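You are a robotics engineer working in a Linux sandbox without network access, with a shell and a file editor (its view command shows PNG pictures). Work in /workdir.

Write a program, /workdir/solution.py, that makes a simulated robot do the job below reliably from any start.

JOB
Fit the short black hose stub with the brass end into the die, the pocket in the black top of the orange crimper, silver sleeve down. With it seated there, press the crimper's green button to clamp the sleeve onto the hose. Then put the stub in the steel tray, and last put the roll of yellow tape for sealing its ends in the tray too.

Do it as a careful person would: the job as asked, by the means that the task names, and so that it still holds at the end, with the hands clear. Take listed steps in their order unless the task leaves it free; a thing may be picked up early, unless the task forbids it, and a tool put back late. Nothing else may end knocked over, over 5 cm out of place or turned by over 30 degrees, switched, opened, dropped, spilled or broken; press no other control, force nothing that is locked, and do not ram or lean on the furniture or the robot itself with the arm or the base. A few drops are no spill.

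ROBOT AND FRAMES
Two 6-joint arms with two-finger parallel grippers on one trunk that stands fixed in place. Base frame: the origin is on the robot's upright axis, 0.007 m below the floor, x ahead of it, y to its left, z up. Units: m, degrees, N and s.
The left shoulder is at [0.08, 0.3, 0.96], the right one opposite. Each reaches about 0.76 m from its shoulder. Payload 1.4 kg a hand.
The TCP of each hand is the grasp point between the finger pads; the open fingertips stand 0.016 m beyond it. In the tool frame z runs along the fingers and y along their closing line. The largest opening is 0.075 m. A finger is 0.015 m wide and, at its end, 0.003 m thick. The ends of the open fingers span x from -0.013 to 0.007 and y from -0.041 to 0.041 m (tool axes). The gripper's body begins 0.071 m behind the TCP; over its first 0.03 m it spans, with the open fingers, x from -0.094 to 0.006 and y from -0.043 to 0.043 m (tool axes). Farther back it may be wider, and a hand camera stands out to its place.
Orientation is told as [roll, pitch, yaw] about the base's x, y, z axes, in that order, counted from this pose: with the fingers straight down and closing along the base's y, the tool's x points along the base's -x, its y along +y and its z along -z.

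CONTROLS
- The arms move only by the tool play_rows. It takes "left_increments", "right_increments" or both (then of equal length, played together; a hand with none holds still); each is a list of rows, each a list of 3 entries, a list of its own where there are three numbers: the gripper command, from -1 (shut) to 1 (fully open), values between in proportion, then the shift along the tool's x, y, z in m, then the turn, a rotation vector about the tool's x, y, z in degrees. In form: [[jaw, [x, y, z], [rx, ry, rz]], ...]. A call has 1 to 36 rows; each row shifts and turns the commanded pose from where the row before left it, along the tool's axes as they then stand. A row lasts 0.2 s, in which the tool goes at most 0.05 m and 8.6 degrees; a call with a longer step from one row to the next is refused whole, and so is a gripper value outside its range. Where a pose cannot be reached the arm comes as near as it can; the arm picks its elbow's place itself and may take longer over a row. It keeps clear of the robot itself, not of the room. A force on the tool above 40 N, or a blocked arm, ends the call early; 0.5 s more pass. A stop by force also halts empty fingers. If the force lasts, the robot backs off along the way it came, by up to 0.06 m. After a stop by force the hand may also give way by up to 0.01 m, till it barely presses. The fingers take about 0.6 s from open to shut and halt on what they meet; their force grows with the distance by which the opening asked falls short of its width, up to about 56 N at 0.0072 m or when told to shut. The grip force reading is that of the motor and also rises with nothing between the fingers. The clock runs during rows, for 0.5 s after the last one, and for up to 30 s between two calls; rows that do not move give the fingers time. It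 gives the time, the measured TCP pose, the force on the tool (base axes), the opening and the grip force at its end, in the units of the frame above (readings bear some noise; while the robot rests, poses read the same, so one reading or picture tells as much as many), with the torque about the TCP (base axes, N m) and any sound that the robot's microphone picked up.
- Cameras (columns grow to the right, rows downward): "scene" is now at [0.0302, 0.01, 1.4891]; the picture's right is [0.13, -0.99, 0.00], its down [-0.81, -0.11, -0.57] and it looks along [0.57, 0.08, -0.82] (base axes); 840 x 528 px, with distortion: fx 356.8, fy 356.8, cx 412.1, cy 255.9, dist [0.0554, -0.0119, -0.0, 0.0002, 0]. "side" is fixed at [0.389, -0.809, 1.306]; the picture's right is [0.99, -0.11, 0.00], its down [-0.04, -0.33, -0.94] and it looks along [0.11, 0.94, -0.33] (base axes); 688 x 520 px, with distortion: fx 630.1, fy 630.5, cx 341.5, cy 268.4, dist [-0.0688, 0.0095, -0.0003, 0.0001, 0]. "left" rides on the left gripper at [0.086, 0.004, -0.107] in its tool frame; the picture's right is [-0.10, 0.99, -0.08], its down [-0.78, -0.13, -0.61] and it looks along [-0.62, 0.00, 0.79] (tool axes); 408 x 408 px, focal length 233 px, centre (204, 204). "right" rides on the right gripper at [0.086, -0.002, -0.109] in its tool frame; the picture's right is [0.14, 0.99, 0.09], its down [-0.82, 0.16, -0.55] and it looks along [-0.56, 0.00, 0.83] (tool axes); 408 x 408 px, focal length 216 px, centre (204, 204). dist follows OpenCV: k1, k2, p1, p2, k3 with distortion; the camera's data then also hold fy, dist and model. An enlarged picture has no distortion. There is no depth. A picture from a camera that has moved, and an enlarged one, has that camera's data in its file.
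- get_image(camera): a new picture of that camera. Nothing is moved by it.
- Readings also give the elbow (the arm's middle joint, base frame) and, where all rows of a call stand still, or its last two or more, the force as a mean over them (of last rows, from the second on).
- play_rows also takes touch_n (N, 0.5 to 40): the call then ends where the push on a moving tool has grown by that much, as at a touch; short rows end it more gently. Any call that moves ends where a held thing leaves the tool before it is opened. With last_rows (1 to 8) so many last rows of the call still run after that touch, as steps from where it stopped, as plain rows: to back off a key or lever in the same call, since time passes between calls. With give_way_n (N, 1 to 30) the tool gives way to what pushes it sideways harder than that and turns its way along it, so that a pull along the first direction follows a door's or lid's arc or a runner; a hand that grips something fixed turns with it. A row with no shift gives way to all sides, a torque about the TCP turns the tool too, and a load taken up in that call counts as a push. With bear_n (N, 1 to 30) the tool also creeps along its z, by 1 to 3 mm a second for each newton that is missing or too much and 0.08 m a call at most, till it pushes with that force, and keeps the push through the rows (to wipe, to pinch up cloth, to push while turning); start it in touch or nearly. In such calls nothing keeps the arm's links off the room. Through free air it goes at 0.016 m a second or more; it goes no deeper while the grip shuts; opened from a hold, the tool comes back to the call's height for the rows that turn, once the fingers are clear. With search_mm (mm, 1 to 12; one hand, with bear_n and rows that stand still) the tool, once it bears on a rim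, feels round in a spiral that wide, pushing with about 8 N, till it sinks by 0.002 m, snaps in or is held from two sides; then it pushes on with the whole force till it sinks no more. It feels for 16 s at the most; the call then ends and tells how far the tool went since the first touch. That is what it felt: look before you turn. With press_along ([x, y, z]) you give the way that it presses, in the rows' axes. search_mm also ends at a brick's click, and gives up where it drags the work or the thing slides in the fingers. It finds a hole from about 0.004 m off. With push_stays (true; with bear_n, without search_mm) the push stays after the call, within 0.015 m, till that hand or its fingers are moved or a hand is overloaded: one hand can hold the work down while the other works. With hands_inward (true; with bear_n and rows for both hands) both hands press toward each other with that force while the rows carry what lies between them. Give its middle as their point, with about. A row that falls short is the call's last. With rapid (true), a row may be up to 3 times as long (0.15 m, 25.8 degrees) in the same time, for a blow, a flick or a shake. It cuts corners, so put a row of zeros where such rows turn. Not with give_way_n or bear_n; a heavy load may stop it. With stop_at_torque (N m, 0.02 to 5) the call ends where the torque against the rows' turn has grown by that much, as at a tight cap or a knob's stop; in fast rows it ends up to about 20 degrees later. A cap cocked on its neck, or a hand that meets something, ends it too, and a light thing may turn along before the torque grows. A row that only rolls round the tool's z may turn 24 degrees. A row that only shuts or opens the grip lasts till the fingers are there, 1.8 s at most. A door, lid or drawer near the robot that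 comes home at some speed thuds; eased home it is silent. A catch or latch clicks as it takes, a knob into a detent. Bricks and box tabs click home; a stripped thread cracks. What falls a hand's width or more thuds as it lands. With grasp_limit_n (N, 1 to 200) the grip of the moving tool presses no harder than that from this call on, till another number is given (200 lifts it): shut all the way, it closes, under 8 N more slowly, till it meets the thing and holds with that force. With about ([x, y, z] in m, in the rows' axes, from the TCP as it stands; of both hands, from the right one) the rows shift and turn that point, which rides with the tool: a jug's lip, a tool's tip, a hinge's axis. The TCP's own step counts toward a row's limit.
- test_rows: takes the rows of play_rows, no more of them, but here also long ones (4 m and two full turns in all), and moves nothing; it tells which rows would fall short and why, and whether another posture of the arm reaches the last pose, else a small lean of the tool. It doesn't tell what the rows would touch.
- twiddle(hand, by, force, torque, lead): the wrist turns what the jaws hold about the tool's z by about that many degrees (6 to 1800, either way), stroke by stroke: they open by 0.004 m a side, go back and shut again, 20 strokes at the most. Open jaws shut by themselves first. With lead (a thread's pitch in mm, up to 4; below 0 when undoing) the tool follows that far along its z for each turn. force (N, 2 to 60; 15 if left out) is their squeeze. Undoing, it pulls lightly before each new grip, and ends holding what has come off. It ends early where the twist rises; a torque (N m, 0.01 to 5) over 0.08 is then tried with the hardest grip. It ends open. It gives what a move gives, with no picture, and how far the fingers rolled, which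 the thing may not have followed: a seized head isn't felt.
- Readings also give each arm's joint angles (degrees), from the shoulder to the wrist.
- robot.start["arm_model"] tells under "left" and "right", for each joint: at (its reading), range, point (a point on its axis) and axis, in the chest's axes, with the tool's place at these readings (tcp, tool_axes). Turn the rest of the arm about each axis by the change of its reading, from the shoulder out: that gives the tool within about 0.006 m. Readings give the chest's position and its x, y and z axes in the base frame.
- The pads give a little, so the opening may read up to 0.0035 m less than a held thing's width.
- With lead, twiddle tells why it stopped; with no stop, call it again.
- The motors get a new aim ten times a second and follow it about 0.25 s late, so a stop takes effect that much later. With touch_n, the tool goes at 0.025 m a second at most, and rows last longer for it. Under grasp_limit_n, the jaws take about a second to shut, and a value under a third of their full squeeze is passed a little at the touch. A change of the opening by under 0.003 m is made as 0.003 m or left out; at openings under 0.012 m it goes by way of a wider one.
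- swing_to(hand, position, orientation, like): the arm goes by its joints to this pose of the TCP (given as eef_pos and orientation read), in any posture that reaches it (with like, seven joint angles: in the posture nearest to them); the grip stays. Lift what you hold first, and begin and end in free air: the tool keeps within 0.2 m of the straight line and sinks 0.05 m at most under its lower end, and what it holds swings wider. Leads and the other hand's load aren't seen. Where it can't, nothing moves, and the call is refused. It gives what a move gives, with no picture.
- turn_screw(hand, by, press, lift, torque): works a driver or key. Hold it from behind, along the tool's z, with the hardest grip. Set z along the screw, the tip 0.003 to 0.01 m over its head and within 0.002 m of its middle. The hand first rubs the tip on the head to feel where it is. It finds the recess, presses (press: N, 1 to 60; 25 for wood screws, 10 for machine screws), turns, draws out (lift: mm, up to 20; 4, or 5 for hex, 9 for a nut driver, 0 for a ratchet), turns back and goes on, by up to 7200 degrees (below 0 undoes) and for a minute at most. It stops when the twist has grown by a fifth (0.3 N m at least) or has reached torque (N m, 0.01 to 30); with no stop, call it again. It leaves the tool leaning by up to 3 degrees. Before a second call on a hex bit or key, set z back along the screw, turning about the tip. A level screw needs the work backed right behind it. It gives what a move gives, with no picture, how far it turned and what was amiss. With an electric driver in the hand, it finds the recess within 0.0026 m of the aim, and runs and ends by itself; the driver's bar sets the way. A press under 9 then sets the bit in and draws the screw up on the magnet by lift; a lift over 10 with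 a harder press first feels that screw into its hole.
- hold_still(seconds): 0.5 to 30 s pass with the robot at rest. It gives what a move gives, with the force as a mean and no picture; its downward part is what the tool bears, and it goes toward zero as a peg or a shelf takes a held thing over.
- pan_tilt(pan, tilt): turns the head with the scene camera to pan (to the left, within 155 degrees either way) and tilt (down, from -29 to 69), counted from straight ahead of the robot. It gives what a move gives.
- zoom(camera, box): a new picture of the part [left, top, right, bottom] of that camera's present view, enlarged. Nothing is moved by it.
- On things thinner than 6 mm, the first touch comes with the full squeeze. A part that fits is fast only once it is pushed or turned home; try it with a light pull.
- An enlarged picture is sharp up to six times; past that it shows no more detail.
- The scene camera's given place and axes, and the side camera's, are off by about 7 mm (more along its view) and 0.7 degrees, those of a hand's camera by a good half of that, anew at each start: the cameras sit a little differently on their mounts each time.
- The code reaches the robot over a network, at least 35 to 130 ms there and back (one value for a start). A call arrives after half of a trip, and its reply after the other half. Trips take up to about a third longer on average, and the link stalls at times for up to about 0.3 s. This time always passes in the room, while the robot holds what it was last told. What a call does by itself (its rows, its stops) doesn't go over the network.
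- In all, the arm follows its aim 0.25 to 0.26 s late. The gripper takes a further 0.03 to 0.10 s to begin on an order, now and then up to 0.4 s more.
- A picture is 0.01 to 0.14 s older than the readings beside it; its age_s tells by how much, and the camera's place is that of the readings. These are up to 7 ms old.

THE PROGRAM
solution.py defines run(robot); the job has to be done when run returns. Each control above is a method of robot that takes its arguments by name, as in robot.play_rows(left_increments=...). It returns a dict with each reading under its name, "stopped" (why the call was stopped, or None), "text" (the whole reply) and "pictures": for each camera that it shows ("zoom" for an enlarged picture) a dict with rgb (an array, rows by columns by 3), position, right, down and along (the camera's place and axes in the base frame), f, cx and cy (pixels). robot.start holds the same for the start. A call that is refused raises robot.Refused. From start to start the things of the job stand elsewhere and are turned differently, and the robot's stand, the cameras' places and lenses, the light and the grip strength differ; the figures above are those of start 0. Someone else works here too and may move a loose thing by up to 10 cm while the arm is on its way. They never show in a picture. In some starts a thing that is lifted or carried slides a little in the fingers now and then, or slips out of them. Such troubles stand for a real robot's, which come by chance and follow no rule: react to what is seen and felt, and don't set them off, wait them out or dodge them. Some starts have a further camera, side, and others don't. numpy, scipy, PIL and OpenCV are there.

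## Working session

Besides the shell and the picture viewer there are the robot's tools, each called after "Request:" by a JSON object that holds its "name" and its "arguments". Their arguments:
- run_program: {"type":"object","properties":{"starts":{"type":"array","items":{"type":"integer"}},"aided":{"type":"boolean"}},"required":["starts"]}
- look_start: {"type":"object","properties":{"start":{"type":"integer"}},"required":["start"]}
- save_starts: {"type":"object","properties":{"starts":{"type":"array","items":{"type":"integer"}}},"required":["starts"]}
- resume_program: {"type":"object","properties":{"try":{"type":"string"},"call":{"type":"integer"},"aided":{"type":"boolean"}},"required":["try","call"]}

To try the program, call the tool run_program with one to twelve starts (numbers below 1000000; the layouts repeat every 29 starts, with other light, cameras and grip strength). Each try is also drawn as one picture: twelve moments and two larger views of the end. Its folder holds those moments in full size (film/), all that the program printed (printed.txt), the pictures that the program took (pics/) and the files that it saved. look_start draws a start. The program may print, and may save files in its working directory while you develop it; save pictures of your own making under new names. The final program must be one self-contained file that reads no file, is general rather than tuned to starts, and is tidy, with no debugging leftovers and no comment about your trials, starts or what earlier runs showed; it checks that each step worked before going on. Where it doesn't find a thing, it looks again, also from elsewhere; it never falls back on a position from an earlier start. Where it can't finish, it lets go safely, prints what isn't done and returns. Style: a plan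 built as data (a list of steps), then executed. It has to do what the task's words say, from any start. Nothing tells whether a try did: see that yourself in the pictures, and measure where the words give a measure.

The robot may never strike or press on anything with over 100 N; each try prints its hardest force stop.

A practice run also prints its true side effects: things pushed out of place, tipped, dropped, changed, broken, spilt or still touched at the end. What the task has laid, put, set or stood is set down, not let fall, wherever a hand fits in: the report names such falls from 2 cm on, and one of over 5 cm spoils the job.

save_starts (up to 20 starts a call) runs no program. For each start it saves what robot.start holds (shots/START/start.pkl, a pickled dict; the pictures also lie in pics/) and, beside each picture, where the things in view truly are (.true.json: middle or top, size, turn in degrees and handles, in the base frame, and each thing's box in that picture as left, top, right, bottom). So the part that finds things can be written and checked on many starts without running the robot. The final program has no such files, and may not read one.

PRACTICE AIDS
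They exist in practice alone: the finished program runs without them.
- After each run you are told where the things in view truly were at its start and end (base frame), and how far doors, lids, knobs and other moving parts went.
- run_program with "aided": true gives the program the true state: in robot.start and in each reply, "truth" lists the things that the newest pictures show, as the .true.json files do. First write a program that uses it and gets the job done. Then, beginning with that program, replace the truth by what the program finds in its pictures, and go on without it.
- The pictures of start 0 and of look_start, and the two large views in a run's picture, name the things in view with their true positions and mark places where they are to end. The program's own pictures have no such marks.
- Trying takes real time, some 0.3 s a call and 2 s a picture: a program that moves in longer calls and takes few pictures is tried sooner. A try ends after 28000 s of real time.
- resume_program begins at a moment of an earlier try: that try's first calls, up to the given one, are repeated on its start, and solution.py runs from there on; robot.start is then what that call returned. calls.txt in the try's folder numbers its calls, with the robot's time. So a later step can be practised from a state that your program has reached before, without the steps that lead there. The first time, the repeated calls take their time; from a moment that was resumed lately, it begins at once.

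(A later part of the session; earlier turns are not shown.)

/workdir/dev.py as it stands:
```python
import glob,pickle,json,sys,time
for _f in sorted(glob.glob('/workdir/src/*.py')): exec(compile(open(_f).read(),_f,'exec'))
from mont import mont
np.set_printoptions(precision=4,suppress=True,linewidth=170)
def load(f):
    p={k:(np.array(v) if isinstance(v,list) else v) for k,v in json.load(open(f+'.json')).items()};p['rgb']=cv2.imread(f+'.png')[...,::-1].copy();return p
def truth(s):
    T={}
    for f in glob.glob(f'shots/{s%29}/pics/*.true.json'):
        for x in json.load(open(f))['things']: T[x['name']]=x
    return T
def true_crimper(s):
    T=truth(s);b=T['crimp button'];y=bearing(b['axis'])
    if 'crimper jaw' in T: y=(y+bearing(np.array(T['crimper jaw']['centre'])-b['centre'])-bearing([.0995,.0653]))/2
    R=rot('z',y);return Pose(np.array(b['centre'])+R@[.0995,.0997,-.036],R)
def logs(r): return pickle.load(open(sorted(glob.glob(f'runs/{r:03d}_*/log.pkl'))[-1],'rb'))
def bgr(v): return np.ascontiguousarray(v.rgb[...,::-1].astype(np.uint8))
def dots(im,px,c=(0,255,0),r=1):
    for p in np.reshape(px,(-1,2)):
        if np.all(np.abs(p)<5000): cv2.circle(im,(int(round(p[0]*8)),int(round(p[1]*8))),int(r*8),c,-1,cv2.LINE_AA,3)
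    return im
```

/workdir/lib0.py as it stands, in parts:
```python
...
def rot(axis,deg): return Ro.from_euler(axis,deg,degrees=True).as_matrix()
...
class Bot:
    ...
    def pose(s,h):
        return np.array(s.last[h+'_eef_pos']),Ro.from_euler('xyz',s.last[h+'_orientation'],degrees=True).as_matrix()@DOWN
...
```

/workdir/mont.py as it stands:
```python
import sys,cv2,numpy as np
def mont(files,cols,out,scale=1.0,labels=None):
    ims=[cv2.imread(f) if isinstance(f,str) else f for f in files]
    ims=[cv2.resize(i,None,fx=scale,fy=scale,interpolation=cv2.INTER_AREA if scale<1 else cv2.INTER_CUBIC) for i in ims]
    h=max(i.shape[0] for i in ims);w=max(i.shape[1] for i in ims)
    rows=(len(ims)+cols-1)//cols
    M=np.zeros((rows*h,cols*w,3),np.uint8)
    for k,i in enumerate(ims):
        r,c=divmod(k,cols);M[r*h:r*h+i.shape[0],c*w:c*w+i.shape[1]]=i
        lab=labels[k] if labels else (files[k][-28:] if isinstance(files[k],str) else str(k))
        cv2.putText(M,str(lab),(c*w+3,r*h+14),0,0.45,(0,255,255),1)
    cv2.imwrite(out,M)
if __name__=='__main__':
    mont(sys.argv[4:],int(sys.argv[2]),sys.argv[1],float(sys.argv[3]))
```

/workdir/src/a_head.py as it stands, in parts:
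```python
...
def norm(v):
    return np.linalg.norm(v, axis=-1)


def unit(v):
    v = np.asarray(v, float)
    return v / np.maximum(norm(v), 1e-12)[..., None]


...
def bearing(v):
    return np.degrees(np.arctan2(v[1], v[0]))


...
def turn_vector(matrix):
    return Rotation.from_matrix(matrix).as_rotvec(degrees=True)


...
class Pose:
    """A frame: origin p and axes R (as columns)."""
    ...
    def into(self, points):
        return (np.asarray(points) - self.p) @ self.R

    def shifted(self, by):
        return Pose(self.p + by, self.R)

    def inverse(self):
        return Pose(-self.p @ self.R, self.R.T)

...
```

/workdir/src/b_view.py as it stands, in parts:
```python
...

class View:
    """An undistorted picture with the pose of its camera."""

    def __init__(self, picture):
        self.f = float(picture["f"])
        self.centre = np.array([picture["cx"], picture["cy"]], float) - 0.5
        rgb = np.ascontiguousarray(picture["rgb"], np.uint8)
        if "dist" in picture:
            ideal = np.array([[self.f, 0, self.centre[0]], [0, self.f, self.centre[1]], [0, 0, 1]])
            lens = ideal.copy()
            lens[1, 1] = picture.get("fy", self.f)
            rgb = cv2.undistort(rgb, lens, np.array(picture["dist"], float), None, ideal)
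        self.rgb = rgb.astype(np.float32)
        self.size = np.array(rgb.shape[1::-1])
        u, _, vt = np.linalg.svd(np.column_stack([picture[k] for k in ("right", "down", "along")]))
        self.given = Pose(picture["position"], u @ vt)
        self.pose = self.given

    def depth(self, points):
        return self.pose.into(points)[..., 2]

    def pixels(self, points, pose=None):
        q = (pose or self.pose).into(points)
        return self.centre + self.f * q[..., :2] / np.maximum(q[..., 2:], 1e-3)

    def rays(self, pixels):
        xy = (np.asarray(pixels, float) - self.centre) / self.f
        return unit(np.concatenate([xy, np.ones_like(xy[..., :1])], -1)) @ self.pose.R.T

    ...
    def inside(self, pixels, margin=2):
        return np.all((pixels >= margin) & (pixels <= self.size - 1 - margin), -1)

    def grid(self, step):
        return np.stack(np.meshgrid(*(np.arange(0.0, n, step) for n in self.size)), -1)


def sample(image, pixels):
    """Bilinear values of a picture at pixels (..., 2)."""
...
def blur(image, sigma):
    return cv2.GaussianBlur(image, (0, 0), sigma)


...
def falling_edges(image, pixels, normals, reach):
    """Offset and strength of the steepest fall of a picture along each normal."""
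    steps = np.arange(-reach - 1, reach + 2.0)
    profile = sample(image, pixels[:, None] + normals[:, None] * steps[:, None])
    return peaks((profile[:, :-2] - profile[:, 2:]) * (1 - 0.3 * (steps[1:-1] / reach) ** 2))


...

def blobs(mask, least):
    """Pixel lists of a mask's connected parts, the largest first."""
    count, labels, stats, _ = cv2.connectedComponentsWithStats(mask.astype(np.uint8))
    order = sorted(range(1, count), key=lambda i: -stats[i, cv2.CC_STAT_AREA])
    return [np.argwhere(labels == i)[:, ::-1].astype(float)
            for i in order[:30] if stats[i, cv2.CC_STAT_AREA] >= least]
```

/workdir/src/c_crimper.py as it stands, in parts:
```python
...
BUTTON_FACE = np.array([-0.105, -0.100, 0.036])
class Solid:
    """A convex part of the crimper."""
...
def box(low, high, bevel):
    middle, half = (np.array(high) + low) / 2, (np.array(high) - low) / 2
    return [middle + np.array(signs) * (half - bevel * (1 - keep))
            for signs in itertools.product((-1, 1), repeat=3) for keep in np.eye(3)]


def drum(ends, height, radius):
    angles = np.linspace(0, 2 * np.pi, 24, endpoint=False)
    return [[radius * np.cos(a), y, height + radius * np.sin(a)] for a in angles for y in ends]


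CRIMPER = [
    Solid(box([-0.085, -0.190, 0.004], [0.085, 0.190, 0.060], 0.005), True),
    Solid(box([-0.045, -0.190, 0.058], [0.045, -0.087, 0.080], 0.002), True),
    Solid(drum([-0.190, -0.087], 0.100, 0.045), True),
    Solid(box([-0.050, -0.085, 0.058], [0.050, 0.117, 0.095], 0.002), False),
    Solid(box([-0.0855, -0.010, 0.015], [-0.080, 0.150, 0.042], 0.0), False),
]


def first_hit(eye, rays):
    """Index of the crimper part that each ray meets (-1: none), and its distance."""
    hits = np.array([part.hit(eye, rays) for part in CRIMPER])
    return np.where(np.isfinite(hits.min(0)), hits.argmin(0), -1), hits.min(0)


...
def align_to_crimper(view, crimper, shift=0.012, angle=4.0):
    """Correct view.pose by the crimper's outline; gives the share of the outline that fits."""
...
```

```bash
cd /workdir; python3 - <<'E'
import re
s=open('src/c_crimper.py').read()
a=s.index('CRIMPER = [');b=s.index('def first_hit')
s=s[:a]+'''CRIMPER = [
    Solid(box([-0.0905, -0.190, 0.008], [0.0885, 0.190, 0.060], 0.004), True),
    Solid(box([-0.0455, -0.191, 0.058], [0.0455, -0.0865, 0.080], 0.002), True),
    Solid(drum([-0.1905, -0.086], 0.100, 0.040), True),
    Solid(box([-0.050, -0.0855, 0.060], [0.050, 0.1195, 0.094], 0.002), False),
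    Solid(box([-0.091, -0.0095, 0.020], [-0.090, 0.1495, 0.047], 0.0), False),
]


'''+s[b:]
open('src/c_crimper.py','w').write(s)
E
cat > t2.py <<'E'
from dev import *
ims=[]
for f in sorted(glob.glob('runs/005_*/log.pkl')):
    s=int(f.split('start')[1].split('/')[0]);C=true_crimper(s);A=np.zeros((3,3));B=np.zeros(3);print('start',s)
    for e in pickle.load(open(f,'rb')):
        if 'crimper' in e['tag']:
            v=View(e['pic']);q=align_to_crimper(v,C);h=e['tag'].split()[0];ex=''
            if h in('left','right'):
                st=e['state'];T=Pose(st[h+'_eef_pos'],Rotation.from_euler('xyz',st[h+'_orientation'],degrees=True).as_matrix()@FINGERS_DOWN);Tt=v.pose@v.given.inverse()@T
                ex=f"tcp {((Tt.p-T.p)*1e3).round()} toolrot {turn_vector(T.R.T@Tt.R).round(1)}"
            if s in (1,10,13,2) and h!='side': print(' ',h,round(q,2),((v.pose.p-v.given.p)*1e3).round(),turn_vector(v.pose.R@v.given.R.T).round(1),ex)
            r,g,b=cv2.split(blur(v.rgb,.8));bl=blobs(g-np.maximum(r,b)>.25*g+6,30)
            if bl and norm(bl[0].mean(0)-v.pixels(C.out(BUTTON_FACE)))<25 and h!='side':
                d=v.rays(bl[0].mean(0));M=np.eye(3)-np.outer(d,d);A+=M;B+=M@v.pose.p
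            if s in(1,13) and h in('scene','side'):
                im=bgr(v);t=np.linspace(-1,1,6);sq=np.array([[a*.019,b*.019,.094] for a in t for b in t if max(abs(a),abs(b))==1]);a=np.linspace(0,6.28,16)
                dots(im,v.pixels(C.out(sq)));dots(im,v.pixels(C.out(BUTTON_FACE+.012*np.c_[0*a,np.cos(a),np.sin(a)])),(255,0,0))
                dots(im,v.pixels(truth(s)['hydraulic hose stub']['centre']+np.c_[.012*np.cos(a),.012*np.sin(a),0*a+.075]),(255,255,0));ims.append(im)
    print('  button',C.into(np.linalg.solve(A,B)))
mont(ims,2,'v/a.png')
E
python3 t2.py
```

```text
start 1
  scene 0.91 [  4.  -0. -10.] [ 0.2 -0.5 -0.1] 
  left 0.95 [8. 4. 0.] [ 2.   1.9 -2.1] tcp [ 3.  3. -6.] toolrot [1.6 2.3 2. ]
  left 0.93 [ 7.  1. -0.] [ 2.   1.7 -1.9] tcp [ 3. -1. -6.] toolrot [1.8 2.4 1.3]
  right 0.86 [ 1.  4. -0.] [-0.1 -0.1 -0.8] tcp [1. 2. 0.] toolrot [ 0.5 -0.1  0.6]
  right 0.97 [-2.  7.  1.] [-0.2 -0.  -0.9] tcp [-1.  5.  1.] toolrot [0.7 0.  0.5]
  right 0.86 [ 4. -1.  1.] [-0.2  0.4 -0.5] tcp [ 3. -2.  0.] toolrot [ 0.5 -0.4  0.2]
  right 0.86 [-0. -0.  5.] [ 0.3  0.5 -0.3] tcp [ 0. -1.  4.] toolrot [0.1 0.5 0.4]
  right 0.78 [-3.  0.  2.] [0.2 0.5 0.1] tcp [-3.  0.  1.] toolrot [-0.2  0.5  0.1]
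  button [-0.0983 -0.1004  0.036 ]
start 10
  scene 0.88 [ 3.  6. -7.] [ 0.5  0.2 -0.5] 
  left 0.9 [-6.  5.  7.] [1.8 1.2 1.7] tcp [-4.  9.  2.] toolrot [-0.8  2.4 -1. ]
  left 0.95 [-7.  6.  2.] [1.7 1.6 1.5] tcp [-4.  8. -4.] toolrot [-0.6  2.5 -1.1]
  right 0.83 [ 3. -0.  1.] [ 0.1  2.1 -1.5] tcp [ 2. -4. -4.] toolrot [0.8 2.1 1.3]
  right 0.95 [ 2.  4. -1.] [ 0.6  2.7 -1.5] tcp [ 2.  1. -6.] toolrot [0.1 2.3 2.1]
  right 0.94 [10. -0. -3.] [ 1.   3.1 -1.6] tcp [  6.  -3. -10.] toolrot [ 2.9 -0.1  2.1]
  right 0.96 [ 2.  2. -1.] [ 1.   2.6 -1.6] tcp [ 3. -2. -7.] toolrot [0.9 2.5 1.7]
  right 0.81 [-0.  5. -0.] [ 0.7  2.6 -2.1] tcp [-1.  1. -6.] toolrot [1.  2.6 1.9]
  button [-0.0982 -0.1005  0.0361]
start 13
  scene 0.88 [-5. -2.  2.] [0.1 0.7 0.5] 
  left 0.94 [ 1. -1. -7.] [0.9 3.4 0.7] tcp [ -1.   1. -13.] toolrot [ 1.7  2.9 -1.2]
  left 0.94 [-2. -4. -8.] [0.8 3.8 0.4] tcp [ -1.  -3. -14.] toolrot [ 1.8  2.8 -2.1]
  right 0.89 [-3. -4.  3.] [ 0.3 -3.8  1.2] tcp [-1. -1. 11.] toolrot [-1.  -3.8 -0.8]
  right 0.97 [-1. -1.  7.] [-0.5 -4.   1.1] tcp [-1.  1. 15.] toolrot [ 0.6 -3.6 -2.1]
  right 0.89 [-11.   4.   2.] [-1.5 -4.2  0.3] tcp [-9.  4. 12.] toolrot [-3.7 -1.5 -2.1]
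  right 0.94 [-6. -3.  9.] [-0.4 -3.8  0.5] tcp [-7. -2. 17.] toolrot [-0.3 -3.8 -0.6]
  right 0.89 [-7. -3.  7.] [-0.4 -3.4  1.1] tcp [-7. -0. 14.] toolrot [-0.5 -3.4 -1.1]
  button [-0.098  -0.1002  0.036 ]
start 2
  scene 0.91 [-2.  4.  1.] [-0.3 -0.5 -0.2] 
  left 0.95 [-1. -1. -4.] [ 1.4 -0.4 -1.4] tcp [-3. -2. -6.] toolrot [-0.2  0.5  1.9]
  left 0.95 [-2. -3. -5.] [ 1.6 -0.8 -1.2] tcp [-4. -4. -7.] toolrot [-0.   0.7  2. ]
  right 0.88 [-0. -3.  3.] [-3.8  4.8  1.8] tcp [-4. -2. -9.] toolrot [ 2.1  4.7 -3.7]
  right 0.96 [-3. -1. -1.] [-3.9  4.5  1.5] tcp [ -6.   1. -15.] toolrot [ 0.4  5.5 -2.6]
  right 0.9 [  7.   8. -17.] [-3.6  5.2  0.6] tcp [  4.   7. -23.] toolrot [ 5.8  0.2 -2.6]
  right 0.95 [-1. -3. -0.] [-3.8  5.4 -0. ] tcp [  1.  -2. -13.] toolrot [ 2.   5.4 -3.2]
  right 0.86 [-5. -4.  2.] [-4.   5.9  1.3] tcp [ -7.  -3. -13.] toolrot [ 1.9  5.9 -3.7]
  button [-0.0986 -0.1001  0.0363]
start 3
  button [-0.0981 -0.1005  0.0359]
start 7
  button [-0.0982 -0.1004  0.0356]
```

View /workdir/v/a.png

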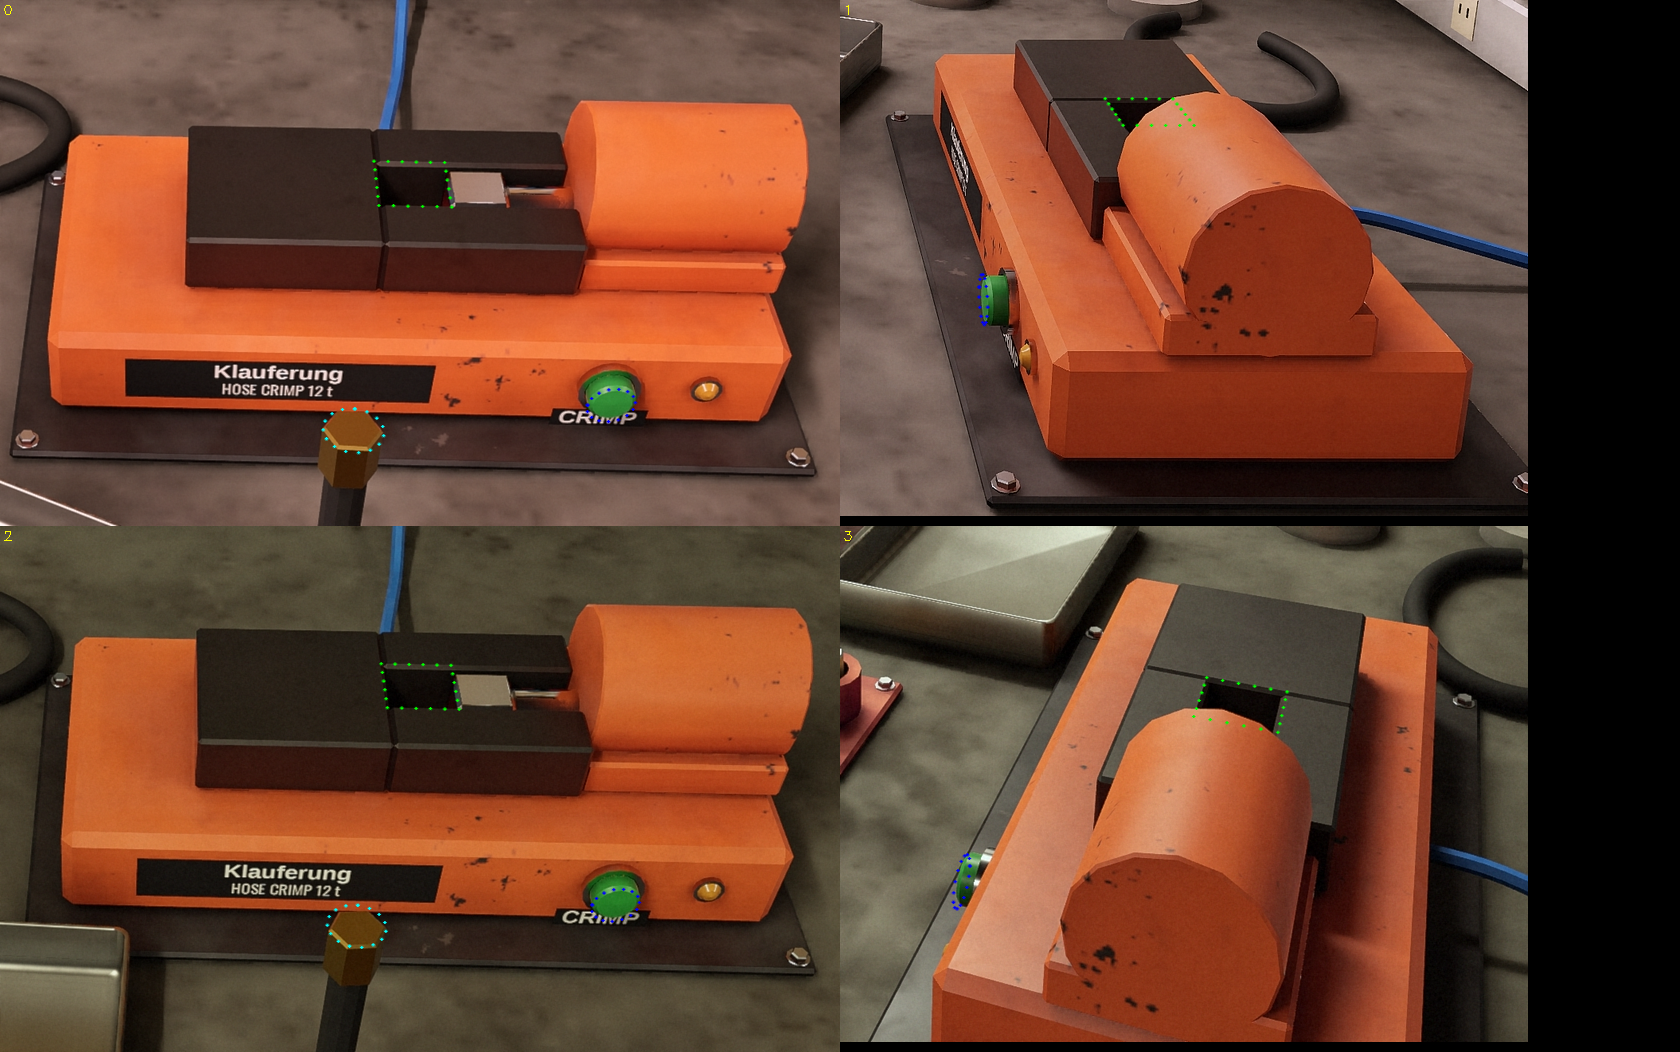

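```bash
cd /workdir; cat >> dev.py <<'E'
def readpose(st,h): return Pose(st[h+'_eef_pos'],Rotation.from_euler('xyz',st[h+'_orientation'],degrees=True).as_matrix()@FINGERS_DOWN)
def alllogs(r):
    for f in sorted(glob.glob(f'runs/{r:03d}_*/log.pkl')): yield int(f.split('start')[1].split('/')[0].split('_')[0]),pickle.load(open(f,'rb'))
E
cat > t3.py <<'E'
from dev import *
ims=[]
for s,L in alllogs(5):
    if s not in(1,13,7): continue
    for e in [e for e in L if 'fingers' in e['tag']][1:]+[e for e in L if e['tag']=='right zoom stub']:
        v=View(e['pic']);h=e['tag'].split()[0];T=readpose(e['state'],h);w=e['state'][h+'_gripper_width']/2
        im=bgr(v);dots(im,v.pixels(T.out([[.007,y,z] for y in(-w,w) for z in(.016,0,-.016,-.032)])),r=1.5);ims.append(im)
mont(ims,4,'v/a.png')
E
python3 t3.py
```

```text
(no output)
```

View /workdir/v/a.png

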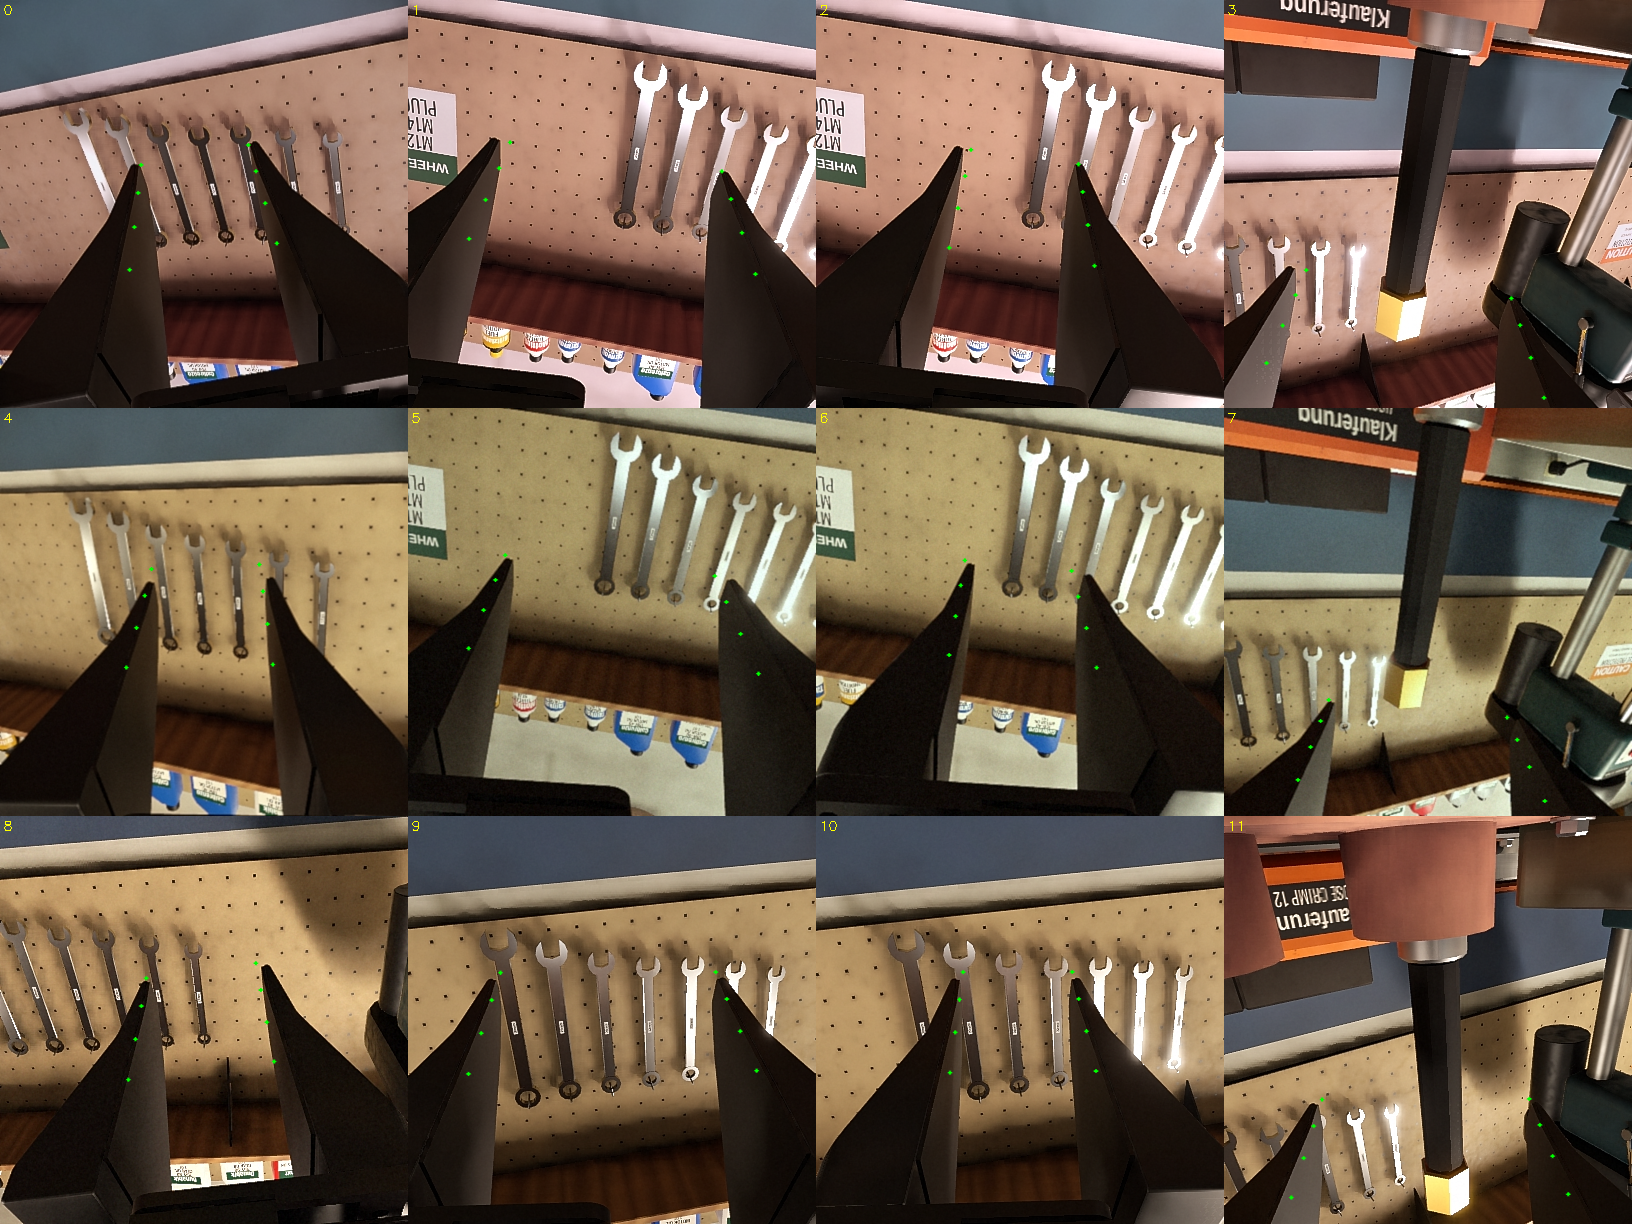

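```bash
cd /workdir; cat > calf.py <<'E'
from dev import *
ZI=[.016,.004,-.008,-.02];ZO=[.016,.006,-.004,-.014,-.03]
def outline(sh,w):
    poly=[[sh[i],sh[9],ZI[i]+(sh[10] if i==0 else 0)] for i in range(4)][::-1]+[[.007,sh[9],.016+sh[10]]]+[[.007,sh[4+i],ZO[i]+(sh[10] if i==0 else 0)] for i in range(5)]
    poly=np.array(poly)+[0,w/2,0];P=[];D=[]
    for side in(1,-1):
        q=poly*[1,side,1]
        for k,(a,b) in enumerate(zip(q,q[1:])):
            n=1 if k in(3,4) else 6
            P+=[a+(b-a)*(i+.5)/n for i in range(n)];D+=[(b-a)*side]*n
    return np.array(P),unit(np.array(D))
cams=[]
for r in map(int,sys.argv[1:]):
  for s,L in alllogs(r):
    for h in('left','right'):
        vs=[]
        for e in L:
            if e['tag']==h+' zoom fingers':
                v=View(e['pic']);v.pose=readpose(e['state'],h).inverse()@v.given;v.dark=-np.log(blur(v.rgb.mean(2),.8)+40);vs.append((v,e['state'][h+'_gripper_width']))
        cams.append(vs)
sh=np.array([0,-.013,-.026,-.039,.003,.006,.01,.016,.024,0,0]);X=np.zeros((len(cams),3));sh0=sh.copy()
for reach in(20,14,8,5,3,3):
    obs=[]
    for c,vs in enumerate(cams):
        for v,w in vs:
            P,D=outline(sh,w);pose=v.pose.shifted(v.pose.R@X[c]);px=v.pixels(P,pose);t=unit(v.pixels(P+D*1e-4,pose)-px);n=np.c_[t[:,1],-t[:,0]]
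            off,st=falling_edges(v.dark,px,n,reach);obs.append((c,v,w,px+n*off[:,None],n,(st>.12)&v.inside(px)))
    def res(z):
        s=z[:11];Y=z[11:].reshape(-1,3)
        return np.concatenate([((v.pixels(outline(s,w)[0],v.pose.shifted(v.pose.R@Y[c]))-g)*n).sum(1)[m] for c,v,w,g,n,m in obs]+[Y.ravel()/.006,(s-sh0)/(.001 if reach>15 else .02)])
    r=least_squares(res,np.r_[sh,X.ravel()],loss='soft_l1',x_scale=.001,max_nfev=15);sh=r.x[:11];X=r.x[11:].reshape(-1,3);print(reach,np.median(abs(r.fun)),np.mean([o[5].mean() for o in obs]))
print(sh*1e3);print((X*1e3).round(1).T,X.std(0),X.mean(0))
E
python3 calf.py 5
```

```text
20 0.8939687726296723 0.7523674242424243
14 0.46281515292729913 0.7670454545454546
8 0.4198712222595126 0.7642045454545455
5 0.3983227711524855 0.7552083333333334
3 0.37075561722353884 0.7466856060606061
3 0.36667021825645235 0.7466856060606061
[ -6.1799 -21.382  -28.2615 -35.8412   2.4397   5.4271   7.2181  11.3401  18.06     0.2234   6.7918]
[[-0.5  2.6  3.4 -1.  -1.  -3.7 -5.4 -3.3  5.4 -1.  -1.9  0.1]
 [-3.7 -4.  -4.9 -4.1 -8.8 -5.4 -8.2 -4.1  1.  -4.2 -5.7 -6.8]
 [ 9.6 11.5 -1.2 10.5 11.   9.6  6.6  7.9  4.2  3.7  6.7  9.1]] [0.003  0.0024 0.0036] [-0.0005 -0.0049  0.0074]
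```

```bash
cd /workdir; sed -i 's|\[Y.ravel()/.006,|[Y.ravel()/.006,np.repeat(Y.mean(0)/.001,100),|; s/st>.12/st>.06/' calf.py; cat >> calf.py <<'E'
ims=[]
for c,v,w,g,n,m in obs[:16:4]:
    im=cv2.resize(bgr(v),None,fx=2,fy=2);dots(im,2*v.pixels(outline(sh,w)[0],v.pose.shifted(v.pose.R@X[c]))+.5,r=1.5);dots(im,2*g[m]+.5,(0,0,255));ims.append(im[200:620])
mont(ims,2,'v/a.png')
E
python3 calf.py 5
```

```text
20 0.8552349589222163 0.8186553030303031
14 0.4122362621445739 0.8574810606060606
8 0.32968756316640746 0.8555871212121211
5 0.30472422033814406 0.8428030303030303
3 0.28316892048794523 0.8323863636363636
3 0.2718385284614265 0.831439393939394
[ -4.6211 -14.2966 -22.596  -29.492    2.5801   4.0809   5.7801   7.7869  14.6057   0.2086  -1.9819]
[[ 0.4  2.2  3.8 -0.6 -1.5 -3.8 -3.9 -2.9  5.7 -0.6 -1.4  0.5]
 [ 1.7  1.3  0.3  0.8 -3.7 -0.5 -2.5  0.8  5.6  0.7  0.2 -1.3]
 [ 2.   3.8 -9.2  2.7  3.5  1.7  3.4 -0.4 -3.5 -3.8 -0.2  1.7]] [0.0028 0.0022 0.0037] [-0.0002  0.0003  0.0002]
```

View /workdir/v/a.png

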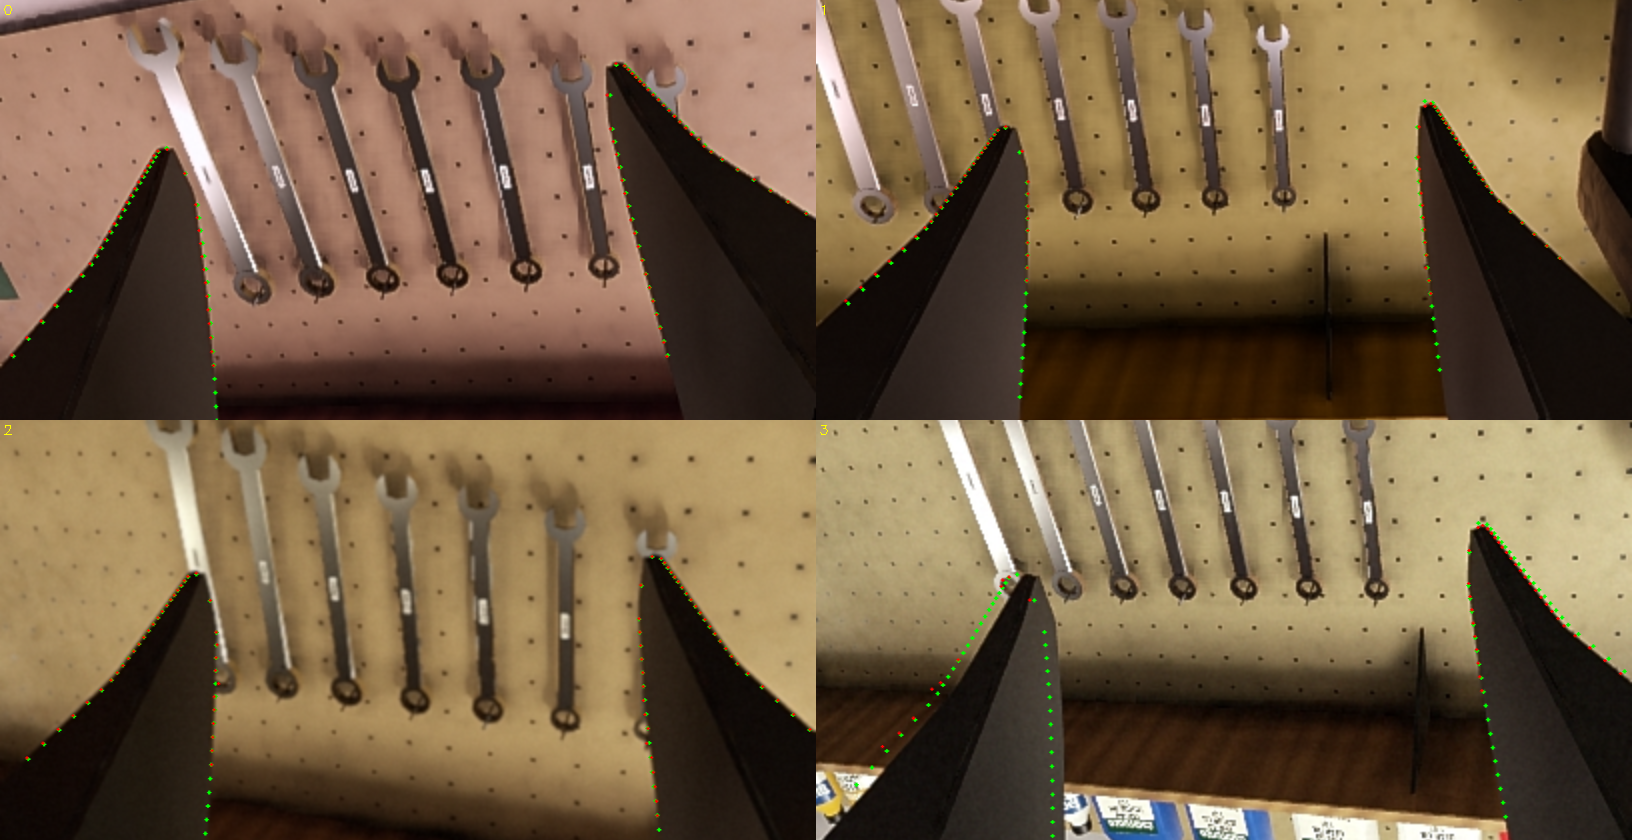

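```bash
cd /workdir; python3 - <<'E'
s=open('src/b_view.py').read()
s=s.replace('''        self.pose = self.given

''','''        self.pose = self.given
        self.softened = {}

''')
s=s.replace('''    def grid(self, step):''','''    def tones(self, pixels, softness):
        """Logarithmic colours at pixels, blurred by about softness pixels."""
        level = int(np.clip(round(2 * np.log2(softness)), -1, 6))
        if level not in self.softened:
            self.softened[level] = np.log(blur(self.rgb, 2 ** (level / 2)) + TONE_FLOOR)
        return sample(self.softened[level], pixels)

    def contrast(self, points, outward, width):
        """Strength (0 to 1) of the edge at points, and whether it is lighter outward."""
        scale = self.f / max(np.median(self.depth(points.reshape(-1, 3)[::17])), 0.03)
        pixels = self.pixels(points)
        reach = max(width * scale, 1.2)
        step = unit(self.pixels(points + 1e-4 * outward) - pixels) * reach
        change = self.tones(pixels + step, reach / 2.5) - self.tones(pixels - step, reach / 2.5)
        size = np.maximum(norm(change) - 0.03, 0)
        return size / (size + 0.3) * self.inside(pixels), change.sum(-1) > 0

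    def colours(self, points):
        return np.exp(self.tones(self.pixels(points), 1.0)) - TONE_FLOOR

    def grid(self, step):''')
s=s.replace('''class View:''','''TONE_FLOOR = 40.0


class View:''')
s=s.replace('''def blobs(''','''def search(score, spread, coarse, fine, count=2000, pull=0.004):
    """Parameters near zero with the best score(candidates, edge width), and that score."""
    dice = np.random.default_rng(1)
    tries = dice.normal(size=(count, len(spread))) * dice.uniform(0.3, 1.6, (count, 1))
    for width in np.r_[np.geomspace(coarse, fine, 10), [fine] * 5]:
        value = score(tries * spread, width)
        order = np.argsort(pull * (tries ** 2).sum(1) - value)[:24]
        best = tries[order]
        a, b, c = best[dice.integers(len(best), size=(3, 300))]
        jitter = dice.normal(size=a.shape) * dice.uniform(0, 0.4, (len(a), 1)) * width / coarse
        tries = np.vstack([best, a + dice.uniform(0, 1, (len(a), 1)) * (b - c) + jitter])
    return best[0] * spread, value[order[0]]


def blobs(''')
open('src/b_view.py','w').write(s)
E
cat > src/d_stub.py <<'E'

# ----------------------------------------------------------------- hose stub
# Its frame: origin at the sleeve's end, z toward the brass end.

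STUB_LENGTH = 0.150
STUB_RADIUS = 0.012
SLEEVE_END, SLEEVE_RADIUS = 0.040, 0.0115
BRASS_START, BRASS_RADIUS = 0.128, 0.0115
HOSE_RADIUS = 0.0088


def stub_pose(foot, axis):
    axis = unit(axis)
    side = unit(np.cross(axis, np.eye(3)[np.argmin(np.abs(axis))]))
    return Pose(foot, np.column_stack([side, np.cross(axis, side), axis]))


def along_stub(stub, distance):
    return stub.p + np.multiply.outer(distance, stub.R[:, 2])


def lean_of(stub):
    return np.degrees(np.arccos(np.clip(stub.R[2, 2], -1, 1)))


def brassiness(rgb):
    r, g, b = np.moveaxis(rgb, -1, 0)
    hue = (g - b) / np.maximum(r - b, 1)
    return np.clip(((r - b) / (r + 10) - 0.25) / 0.3, 0, 1) * np.clip((hue - 0.2) / 0.15, 0, 1)


def blackness(rgb):
    high, low = rgb.max(-1), rgb.min(-1)
    return np.clip((130 - high) / 60, 0, 1) * np.clip((45 - (high - low)) / 20, 0, 1)


def stub_score(view, feet, axes, width):
    """How well stubs with these feet and axes match a picture, from 0 to 1."""
    eye = view.pose.p - feet
    eye_level = (eye * axes).sum(1)
    near = unit(eye - axes * eye_level[:, None])[:, None]
    feet, axes = feet[:, None], axes[:, None]
    side = np.cross(axes, near)

    def surface(level, toward, aside):
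        return feet + axes * level[..., None] + near * toward[..., None] + side * aside[..., None]

    def flanks(start, end, radius, count):
        level, sign = np.repeat(np.linspace(start, end, count), 2), np.tile([-1.0, 1.0], count)
        return view.contrast(surface(level, 0 * sign, radius * sign), side * sign[:, None], width)

    def rim(level, from_above, from_below):
        radius = np.where(eye_level > level, from_above, from_below)[:, None]
        angle = np.radians([-35, -12, 12, 35])
        points = surface(np.full(4, level), radius * np.cos(angle), radius * np.sin(angle))
        return view.contrast(points, axes, width)[0].mean(1)

    def face(start, end, radius, count):
        level, angle = np.repeat(np.linspace(start, end, count), 2), np.tile([-0.6, 0.6], count)
        return view.colours(surface(level, radius * np.cos(angle), radius * np.sin(angle)))

    hose, lighter = flanks(SLEEVE_END + 0.008, BRASS_START - 0.008, HOSE_RADIUS, 10)
    black = blackness(face(SLEEVE_END + 0.008, BRASS_START - 0.008, HOSE_RADIUS, 6)).mean(1)
    brass = brassiness(face(BRASS_START + 0.004, STUB_LENGTH - 0.004, BRASS_RADIUS, 3)).mean(1)
    edges = (0.36 * (hose * np.where(lighter, 1, 0.4)).mean(1)
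             + 0.14 * flanks(BRASS_START + 0.004, STUB_LENGTH - 0.004, BRASS_RADIUS, 3)[0].mean(1)
             + 0.08 * flanks(0.005, SLEEVE_END - 0.003, SLEEVE_RADIUS, 4)[0].mean(1)
             + 0.16 * rim(BRASS_START, BRASS_RADIUS, HOSE_RADIUS)
             + 0.10 * rim(STUB_LENGTH, -BRASS_RADIUS, BRASS_RADIUS)
             + 0.12 * rim(SLEEVE_END, HOSE_RADIUS, SLEEVE_RADIUS)
             + 0.04 * rim(0.0, SLEEVE_RADIUS, -SLEEVE_RADIUS))
    return (0.85 * edges + 0.15 * brass) * (0.4 + 0.6 * black)


def fit_stub(views, guess, shift, lean):
    """The stub's pose near a guess (shift: along base x, y, z), and its score in each view."""
    middle = along_stub(guess, STUB_LENGTH / 2)

    def place(x):
        axes = unit(guess.R[:, 2] + np.radians(x[:, 3:]) @ guess.R[:, :2].T)
        return middle + x[:, :3] - axes * STUB_LENGTH / 2, axes

    def score(x, width):
        return sum(stub_score(view, *place(x), width) for view in views)

    best, _ = search(score, np.r_[shift * np.ones(3), lean, lean], 0.004, 0.0006)
    feet, axes = place(best[None])
    return stub_pose(feet[0], axes[0]), [stub_score(view, feet, axes, 0.001)[0] for view in views]

E
cat > src/f_arm.py <<'E'

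# ---------------------------------------------------------------- kinematics

UPPER_ARM = 0.264
FOREARM = np.array([0.245, 0.0, 0.060])
SHOULDER_LINK = np.array([0.020, 0.0, 0.0])
WRIST_LINK = np.array([0.074, 0.0, 0.0])
TOOL_LINK = np.array([0.044, 0.0, 0.1663])
JOINT_LOW = np.array([-140, -80, 17, -86, -86, -115])
JOINT_HIGH = np.array([140, 112, 166, 86, 86, 115])
FULL_OPENING = 0.075
FINGERTIP = 0.016
FINGER_OUTLINE = np.array([
    [-0.0295, 0.0002, -0.020], [-0.0226, 0.0002, -0.008], [-0.0143, 0.0002, 0.004],
    [-0.0046, 0.0002, 0.014], [0.007, 0.0002, 0.014], [0.007, 0.0026, 0.014],
    [0.007, 0.0058, -0.004], [0.007, 0.0078, -0.014], [0.007, 0.0146, -0.030]])


def forward(q):
    """Tool pose for six joint angles, from the arm's upright axis at shoulder height."""
    R = rot("z", q[0])
    p = R @ SHOULDER_LINK
    for angle, link in ((q[1], UP * UPPER_ARM), (q[2] - 90, FOREARM), (q[3], WRIST_LINK)):
        R = R @ rot("y", angle)
        p = p + R @ link
    R = R @ rot("z", q[4]) @ rot("x", q[5]) @ rot("y", 90)
    return Pose(p + R @ TOOL_LINK, R)


def inverse(pose):
    """Joint angles for a tool pose, and the reach that is left (below 0: too far)."""
    wrist = pose.out(-TOOL_LINK)
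    swing = bearing(wrist)
    wrist, fingers = rot("z", -swing) @ wrist, rot("z", -swing) @ pose.R[:, 2]
    dip = np.degrees(np.arctan2(-fingers[2], fingers[0]))
    aside = np.degrees(np.arcsin(np.clip(fingers[1], -1, 1)))
    out, _, up = wrist - rot("y", dip) @ WRIST_LINK - SHOULDER_LINK
    span, lower = np.hypot(out, up), norm(FOREARM)
    bend = np.arccos(np.clip((span ** 2 - UPPER_ARM ** 2 - lower ** 2) / (2 * UPPER_ARM * lower), -1, 0.995))
    lift = np.degrees(np.arctan2(out, up) - np.arctan2(lower * np.sin(bend), UPPER_ARM + lower * np.cos(bend)))
    elbow = np.degrees(bend + np.arctan2(FOREARM[2], FOREARM[0]))
    rest = (rot("z", swing) @ rot("y", dip) @ rot("z", aside)).T @ pose.R @ rot("y", -90)
    roll = np.degrees(np.arctan2(rest[2, 1], rest[1, 1]))
    return np.array([swing, lift, elbow, dip - lift - elbow + 90, aside, roll]), UPPER_ARM + lower - span


def fit_mount(view, opening):
    """A hand camera's true pose in the tool frame (given as view.pose), from the open fingers."""
    corners = FINGER_OUTLINE + [0, opening / 2, 0]
    points, ways = [], []
    for side in (1, -1):
        for a, b in zip(corners * [1, side, 1], corners[1:] * [1, side, 1]):
            count = 2 + int(norm(b - a) / 0.004)
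            points += [a + (b - a) * (k + 0.5) / count for k in range(count)]
            ways += [(b - a) * side] * count
    points = np.array(points)
    outward = unit(np.cross(ways, points - view.pose.p))

    def score(x, width):
        strength, lighter = view.contrast(points - (x @ view.pose.R.T)[:, None], outward, width)
        return (strength * np.where(lighter, 1, -0.3)).mean(1)

    shift, value = search(score, np.array([0.0035, 0.0035, 0.005]), 0.002, 0.0004, pull=0.001)
    return view.pose.shifted(view.pose.R @ shift), value

E
cat > t4.py <<'E'
from dev import *
ims=[]
for s,L in alllogs(5):
    C=true_crimper(s);st=np.array(truth(s)['hydraulic hose stub']['centre']);S=stub_pose(st-UP*.075,UP)
    for h in('left','right'):
        e=[e for e in L if e['tag']==h+' zoom fingers'][0];v=View(e['pic']);v.pose=readpose(e['state'],h).inverse()@v.given
        M,q=fit_mount(v,e['state'][h+'_gripper_width']);base=np.array([.06,.3 if h=='left' else -.3,.96])
        obs=[]
        for e in L:
            if e['tag']==h+' zoom crimper':
                w=View(e['pic']);T=readpose(e['state'],h);w.pose=T@M;align_to_crimper(w,C);obs.append((inverse(T.shifted(-base))[0],w.pose@M.inverse()))
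        def res(x):
            r=[]
            for qq,Tt in obs:
                P=forward(qq+x[:6]).shifted(base+x[6:]);r+=[(P.p-Tt.p)/.002,turn_vector(P.R@Tt.R.T)/.3]
            return np.r_[np.concatenate(r),x/np.array([.7,.7,.7,3,3,3,.002,.002,.002])]
        r=least_squares(res,np.zeros(9));E=r.fun[:-9].reshape(-1,6)*[2,2,2,.3,.3,.3]
        print(s,h[0],(v.pose.into(M.p)*1e3).round(1),round(q,2),r.x[:6].round(1),(r.x[6:]*1e3).round(1),'rms',np.sqrt((E**2).mean(0)).round(1))
    sc=View([e for e in L if e['tag']=='scene zoom crimper'][0]['pic']);align_to_crimper(sc,C)
    a=View([e for e in L if e['tag']=='scene zoom stub'][0]['pic']);a.pose=sc.pose
    e=[e for e in L if e['tag']=='right zoom stub'][0];b=View(e['pic']);b.pose=forward(inverse(readpose(e['state'],h).shifted(-base))[0]+r.x[:6]).shifted(base+r.x[6:])@M
    for vs,sh in(([a],np.array([.008,.008,.001])),([b],.008)):
        t=time.time();F,q=fit_stub(vs,S.shifted([.003,-.003,0]),sh,2);print('    stub',((along_stub(F,.105)-along_stub(S,.105))*1e3).round(1),np.degrees(F.R[:2,2]).round(1),np.round(q,2),round(time.time()-t,2))
        v=vs[0];sd=unit(np.cross(UP,v.pose.p-F.p));nr=np.cross(sd,UP);ss,tt=np.meshgrid(np.arange(.17,0,-.00033),np.arange(-.02,.02,.00033),indexing='ij')
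        G=S if v is a else F
        im=sample(v.rgb,v.pixels(along_stub(G,ss)+tt[...,None]*sd+nr*.009))[...,::-1].astype(np.uint8).copy()
        for z in(.04,.128,.15): im[int((.17-z)/.00033),::3]=(0,255,0)
        ims.append(im)
mont(ims,12,'v/a.png')
E
python3 t4.py
```

```text
1 l [0.6 1.7 2.1] 0.77 [ 0.1  1.1 -0.2  2.1 -0.1  2.5] [3.1 0.3 2.1] rms [1.7 1.4 1.5 0.1 0.2 0.1]
1 r [2.3 1.3 3.8] 0.65 [ 0.1 -0.2  0.2  0.4 -0.3  0.3] [-1.  -0.1  1. ] rms [1.6 1.8 1.4 0.2 0.3 0.3]
    stub [-1.9  0.4  0.1] [ 2.6 -0.3] [0.7] 0.14
    stub [-5.  -1.6 -4.1] [-0.4 -0.2] [0.58] 0.11
10 l [ 3.7  0.5 -9.1] 0.6 [-0.6  0.4  0.1  1.3  2.2 -1.1] [ 1.7 -1.5  1.6] rms [1.2 0.8 0.9 0.2 0.1 0.1]
10 r [-0.6  1.   2.5] 0.68 [ 0.   0.8 -0.3  1.9 -0.8  1.7] [2.9 0.1 2. ] rms [1.  1.1 1.  0.2 0.2 0.3]
    stub [-4.   0.8 -0.3] [ 2.7 -0.8] [0.7] 0.12
    stub [-3.5  4.  -2.5] [-3.9 -2.7] [0.76] 0.1
13 l [-1.5 -3.5  3.5] 0.68 [ 0.   1.  -0.1  2.4  0.1 -0.7] [ 2.9 -0.5  1.8] rms [1.5 0.8 1.2 0.1 0.2 0.1]
13 r [-3.7 -0.3  1.5] 0.54 [ 0.5 -2.   1.  -2.8 -0.5 -1.3] [-6.5  0.7 -0.5] rms [3.1 1.1 1.1 0.3 0.2 0.2]
    stub [-3.7 -0.3 -0.2] [ 2.9 -0.1] [0.67] 0.13
    stub [ 1.7 -3.3 -4.5] [-0.3 -0.9] [0.61] 0.1
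2 l [-4.7 -2.4 -0.8] 0.55 [-0.4  0.3  0.1  0.1  0.5  1.8] [ 0.4 -0.4  0.1] rms [0.8 0.4 0.4 0.1 0.1 0.1]
2 r [-3.   1.4 -1. ] 0.7 [ 1.4  1.5 -1.2  4.6 -3.4 -2.9] [6.6 0.9 2.5] rms [2.7 1.8 1.8 0.2 0.4 0.2]
    stub [-2.8 -0.  -0.2] [ 3.4 -1.2] [0.68] 0.11
    stub [-8.3 -1.  -4.2] [-1.1 -1.6] [0.71] 0.09
3 l [ 5.5  5.7 -3.5] 0.64 [-0.6  0.4 -0.2  0.3  0.9  2.6] [ 1.4 -0.9  1.2] rms [1.2 0.9 0.7 0.2 0.1 0.1]
3 r [-0.7  0.6 -3.7] 0.67 [ 0.4 -0.4  0.2  0.  -1.7  2.1] [-1.5  0.7  0.9] rms [1.8 0.6 1.1 0.1 0.3 0.2]
    stub [-2.6 -0.4 -0.2] [ 2.7 -0.5] [0.71] 0.12
    stub [-3.1 -2.9 -4.3] [-0.7 -0.8] [0.62] 0.1
7 l [-1.3  0.5 -0.2] 0.62 [-0.1  0.   0.1  0.2  0.5 -4. ] [-0.2  0.  -0.3] rms [0.1 0.8 0.2 0.1 0.1 0. ]
7 r [ 0.3 -1.3  1.7] 0.77 [-0.5  1.5  0.   2.7  1.2  4.8] [ 4.6 -2.   1.6] rms [2.5 1.9 2.4 0.2 0.5 0.3]
    stub [-2.7  0.7  0.2] [ 2.4 -0.8] [0.72] 0.12
    stub [-11.3   2.5  -0.6] [-1.4 -0.8] [0.63] 0.1
```

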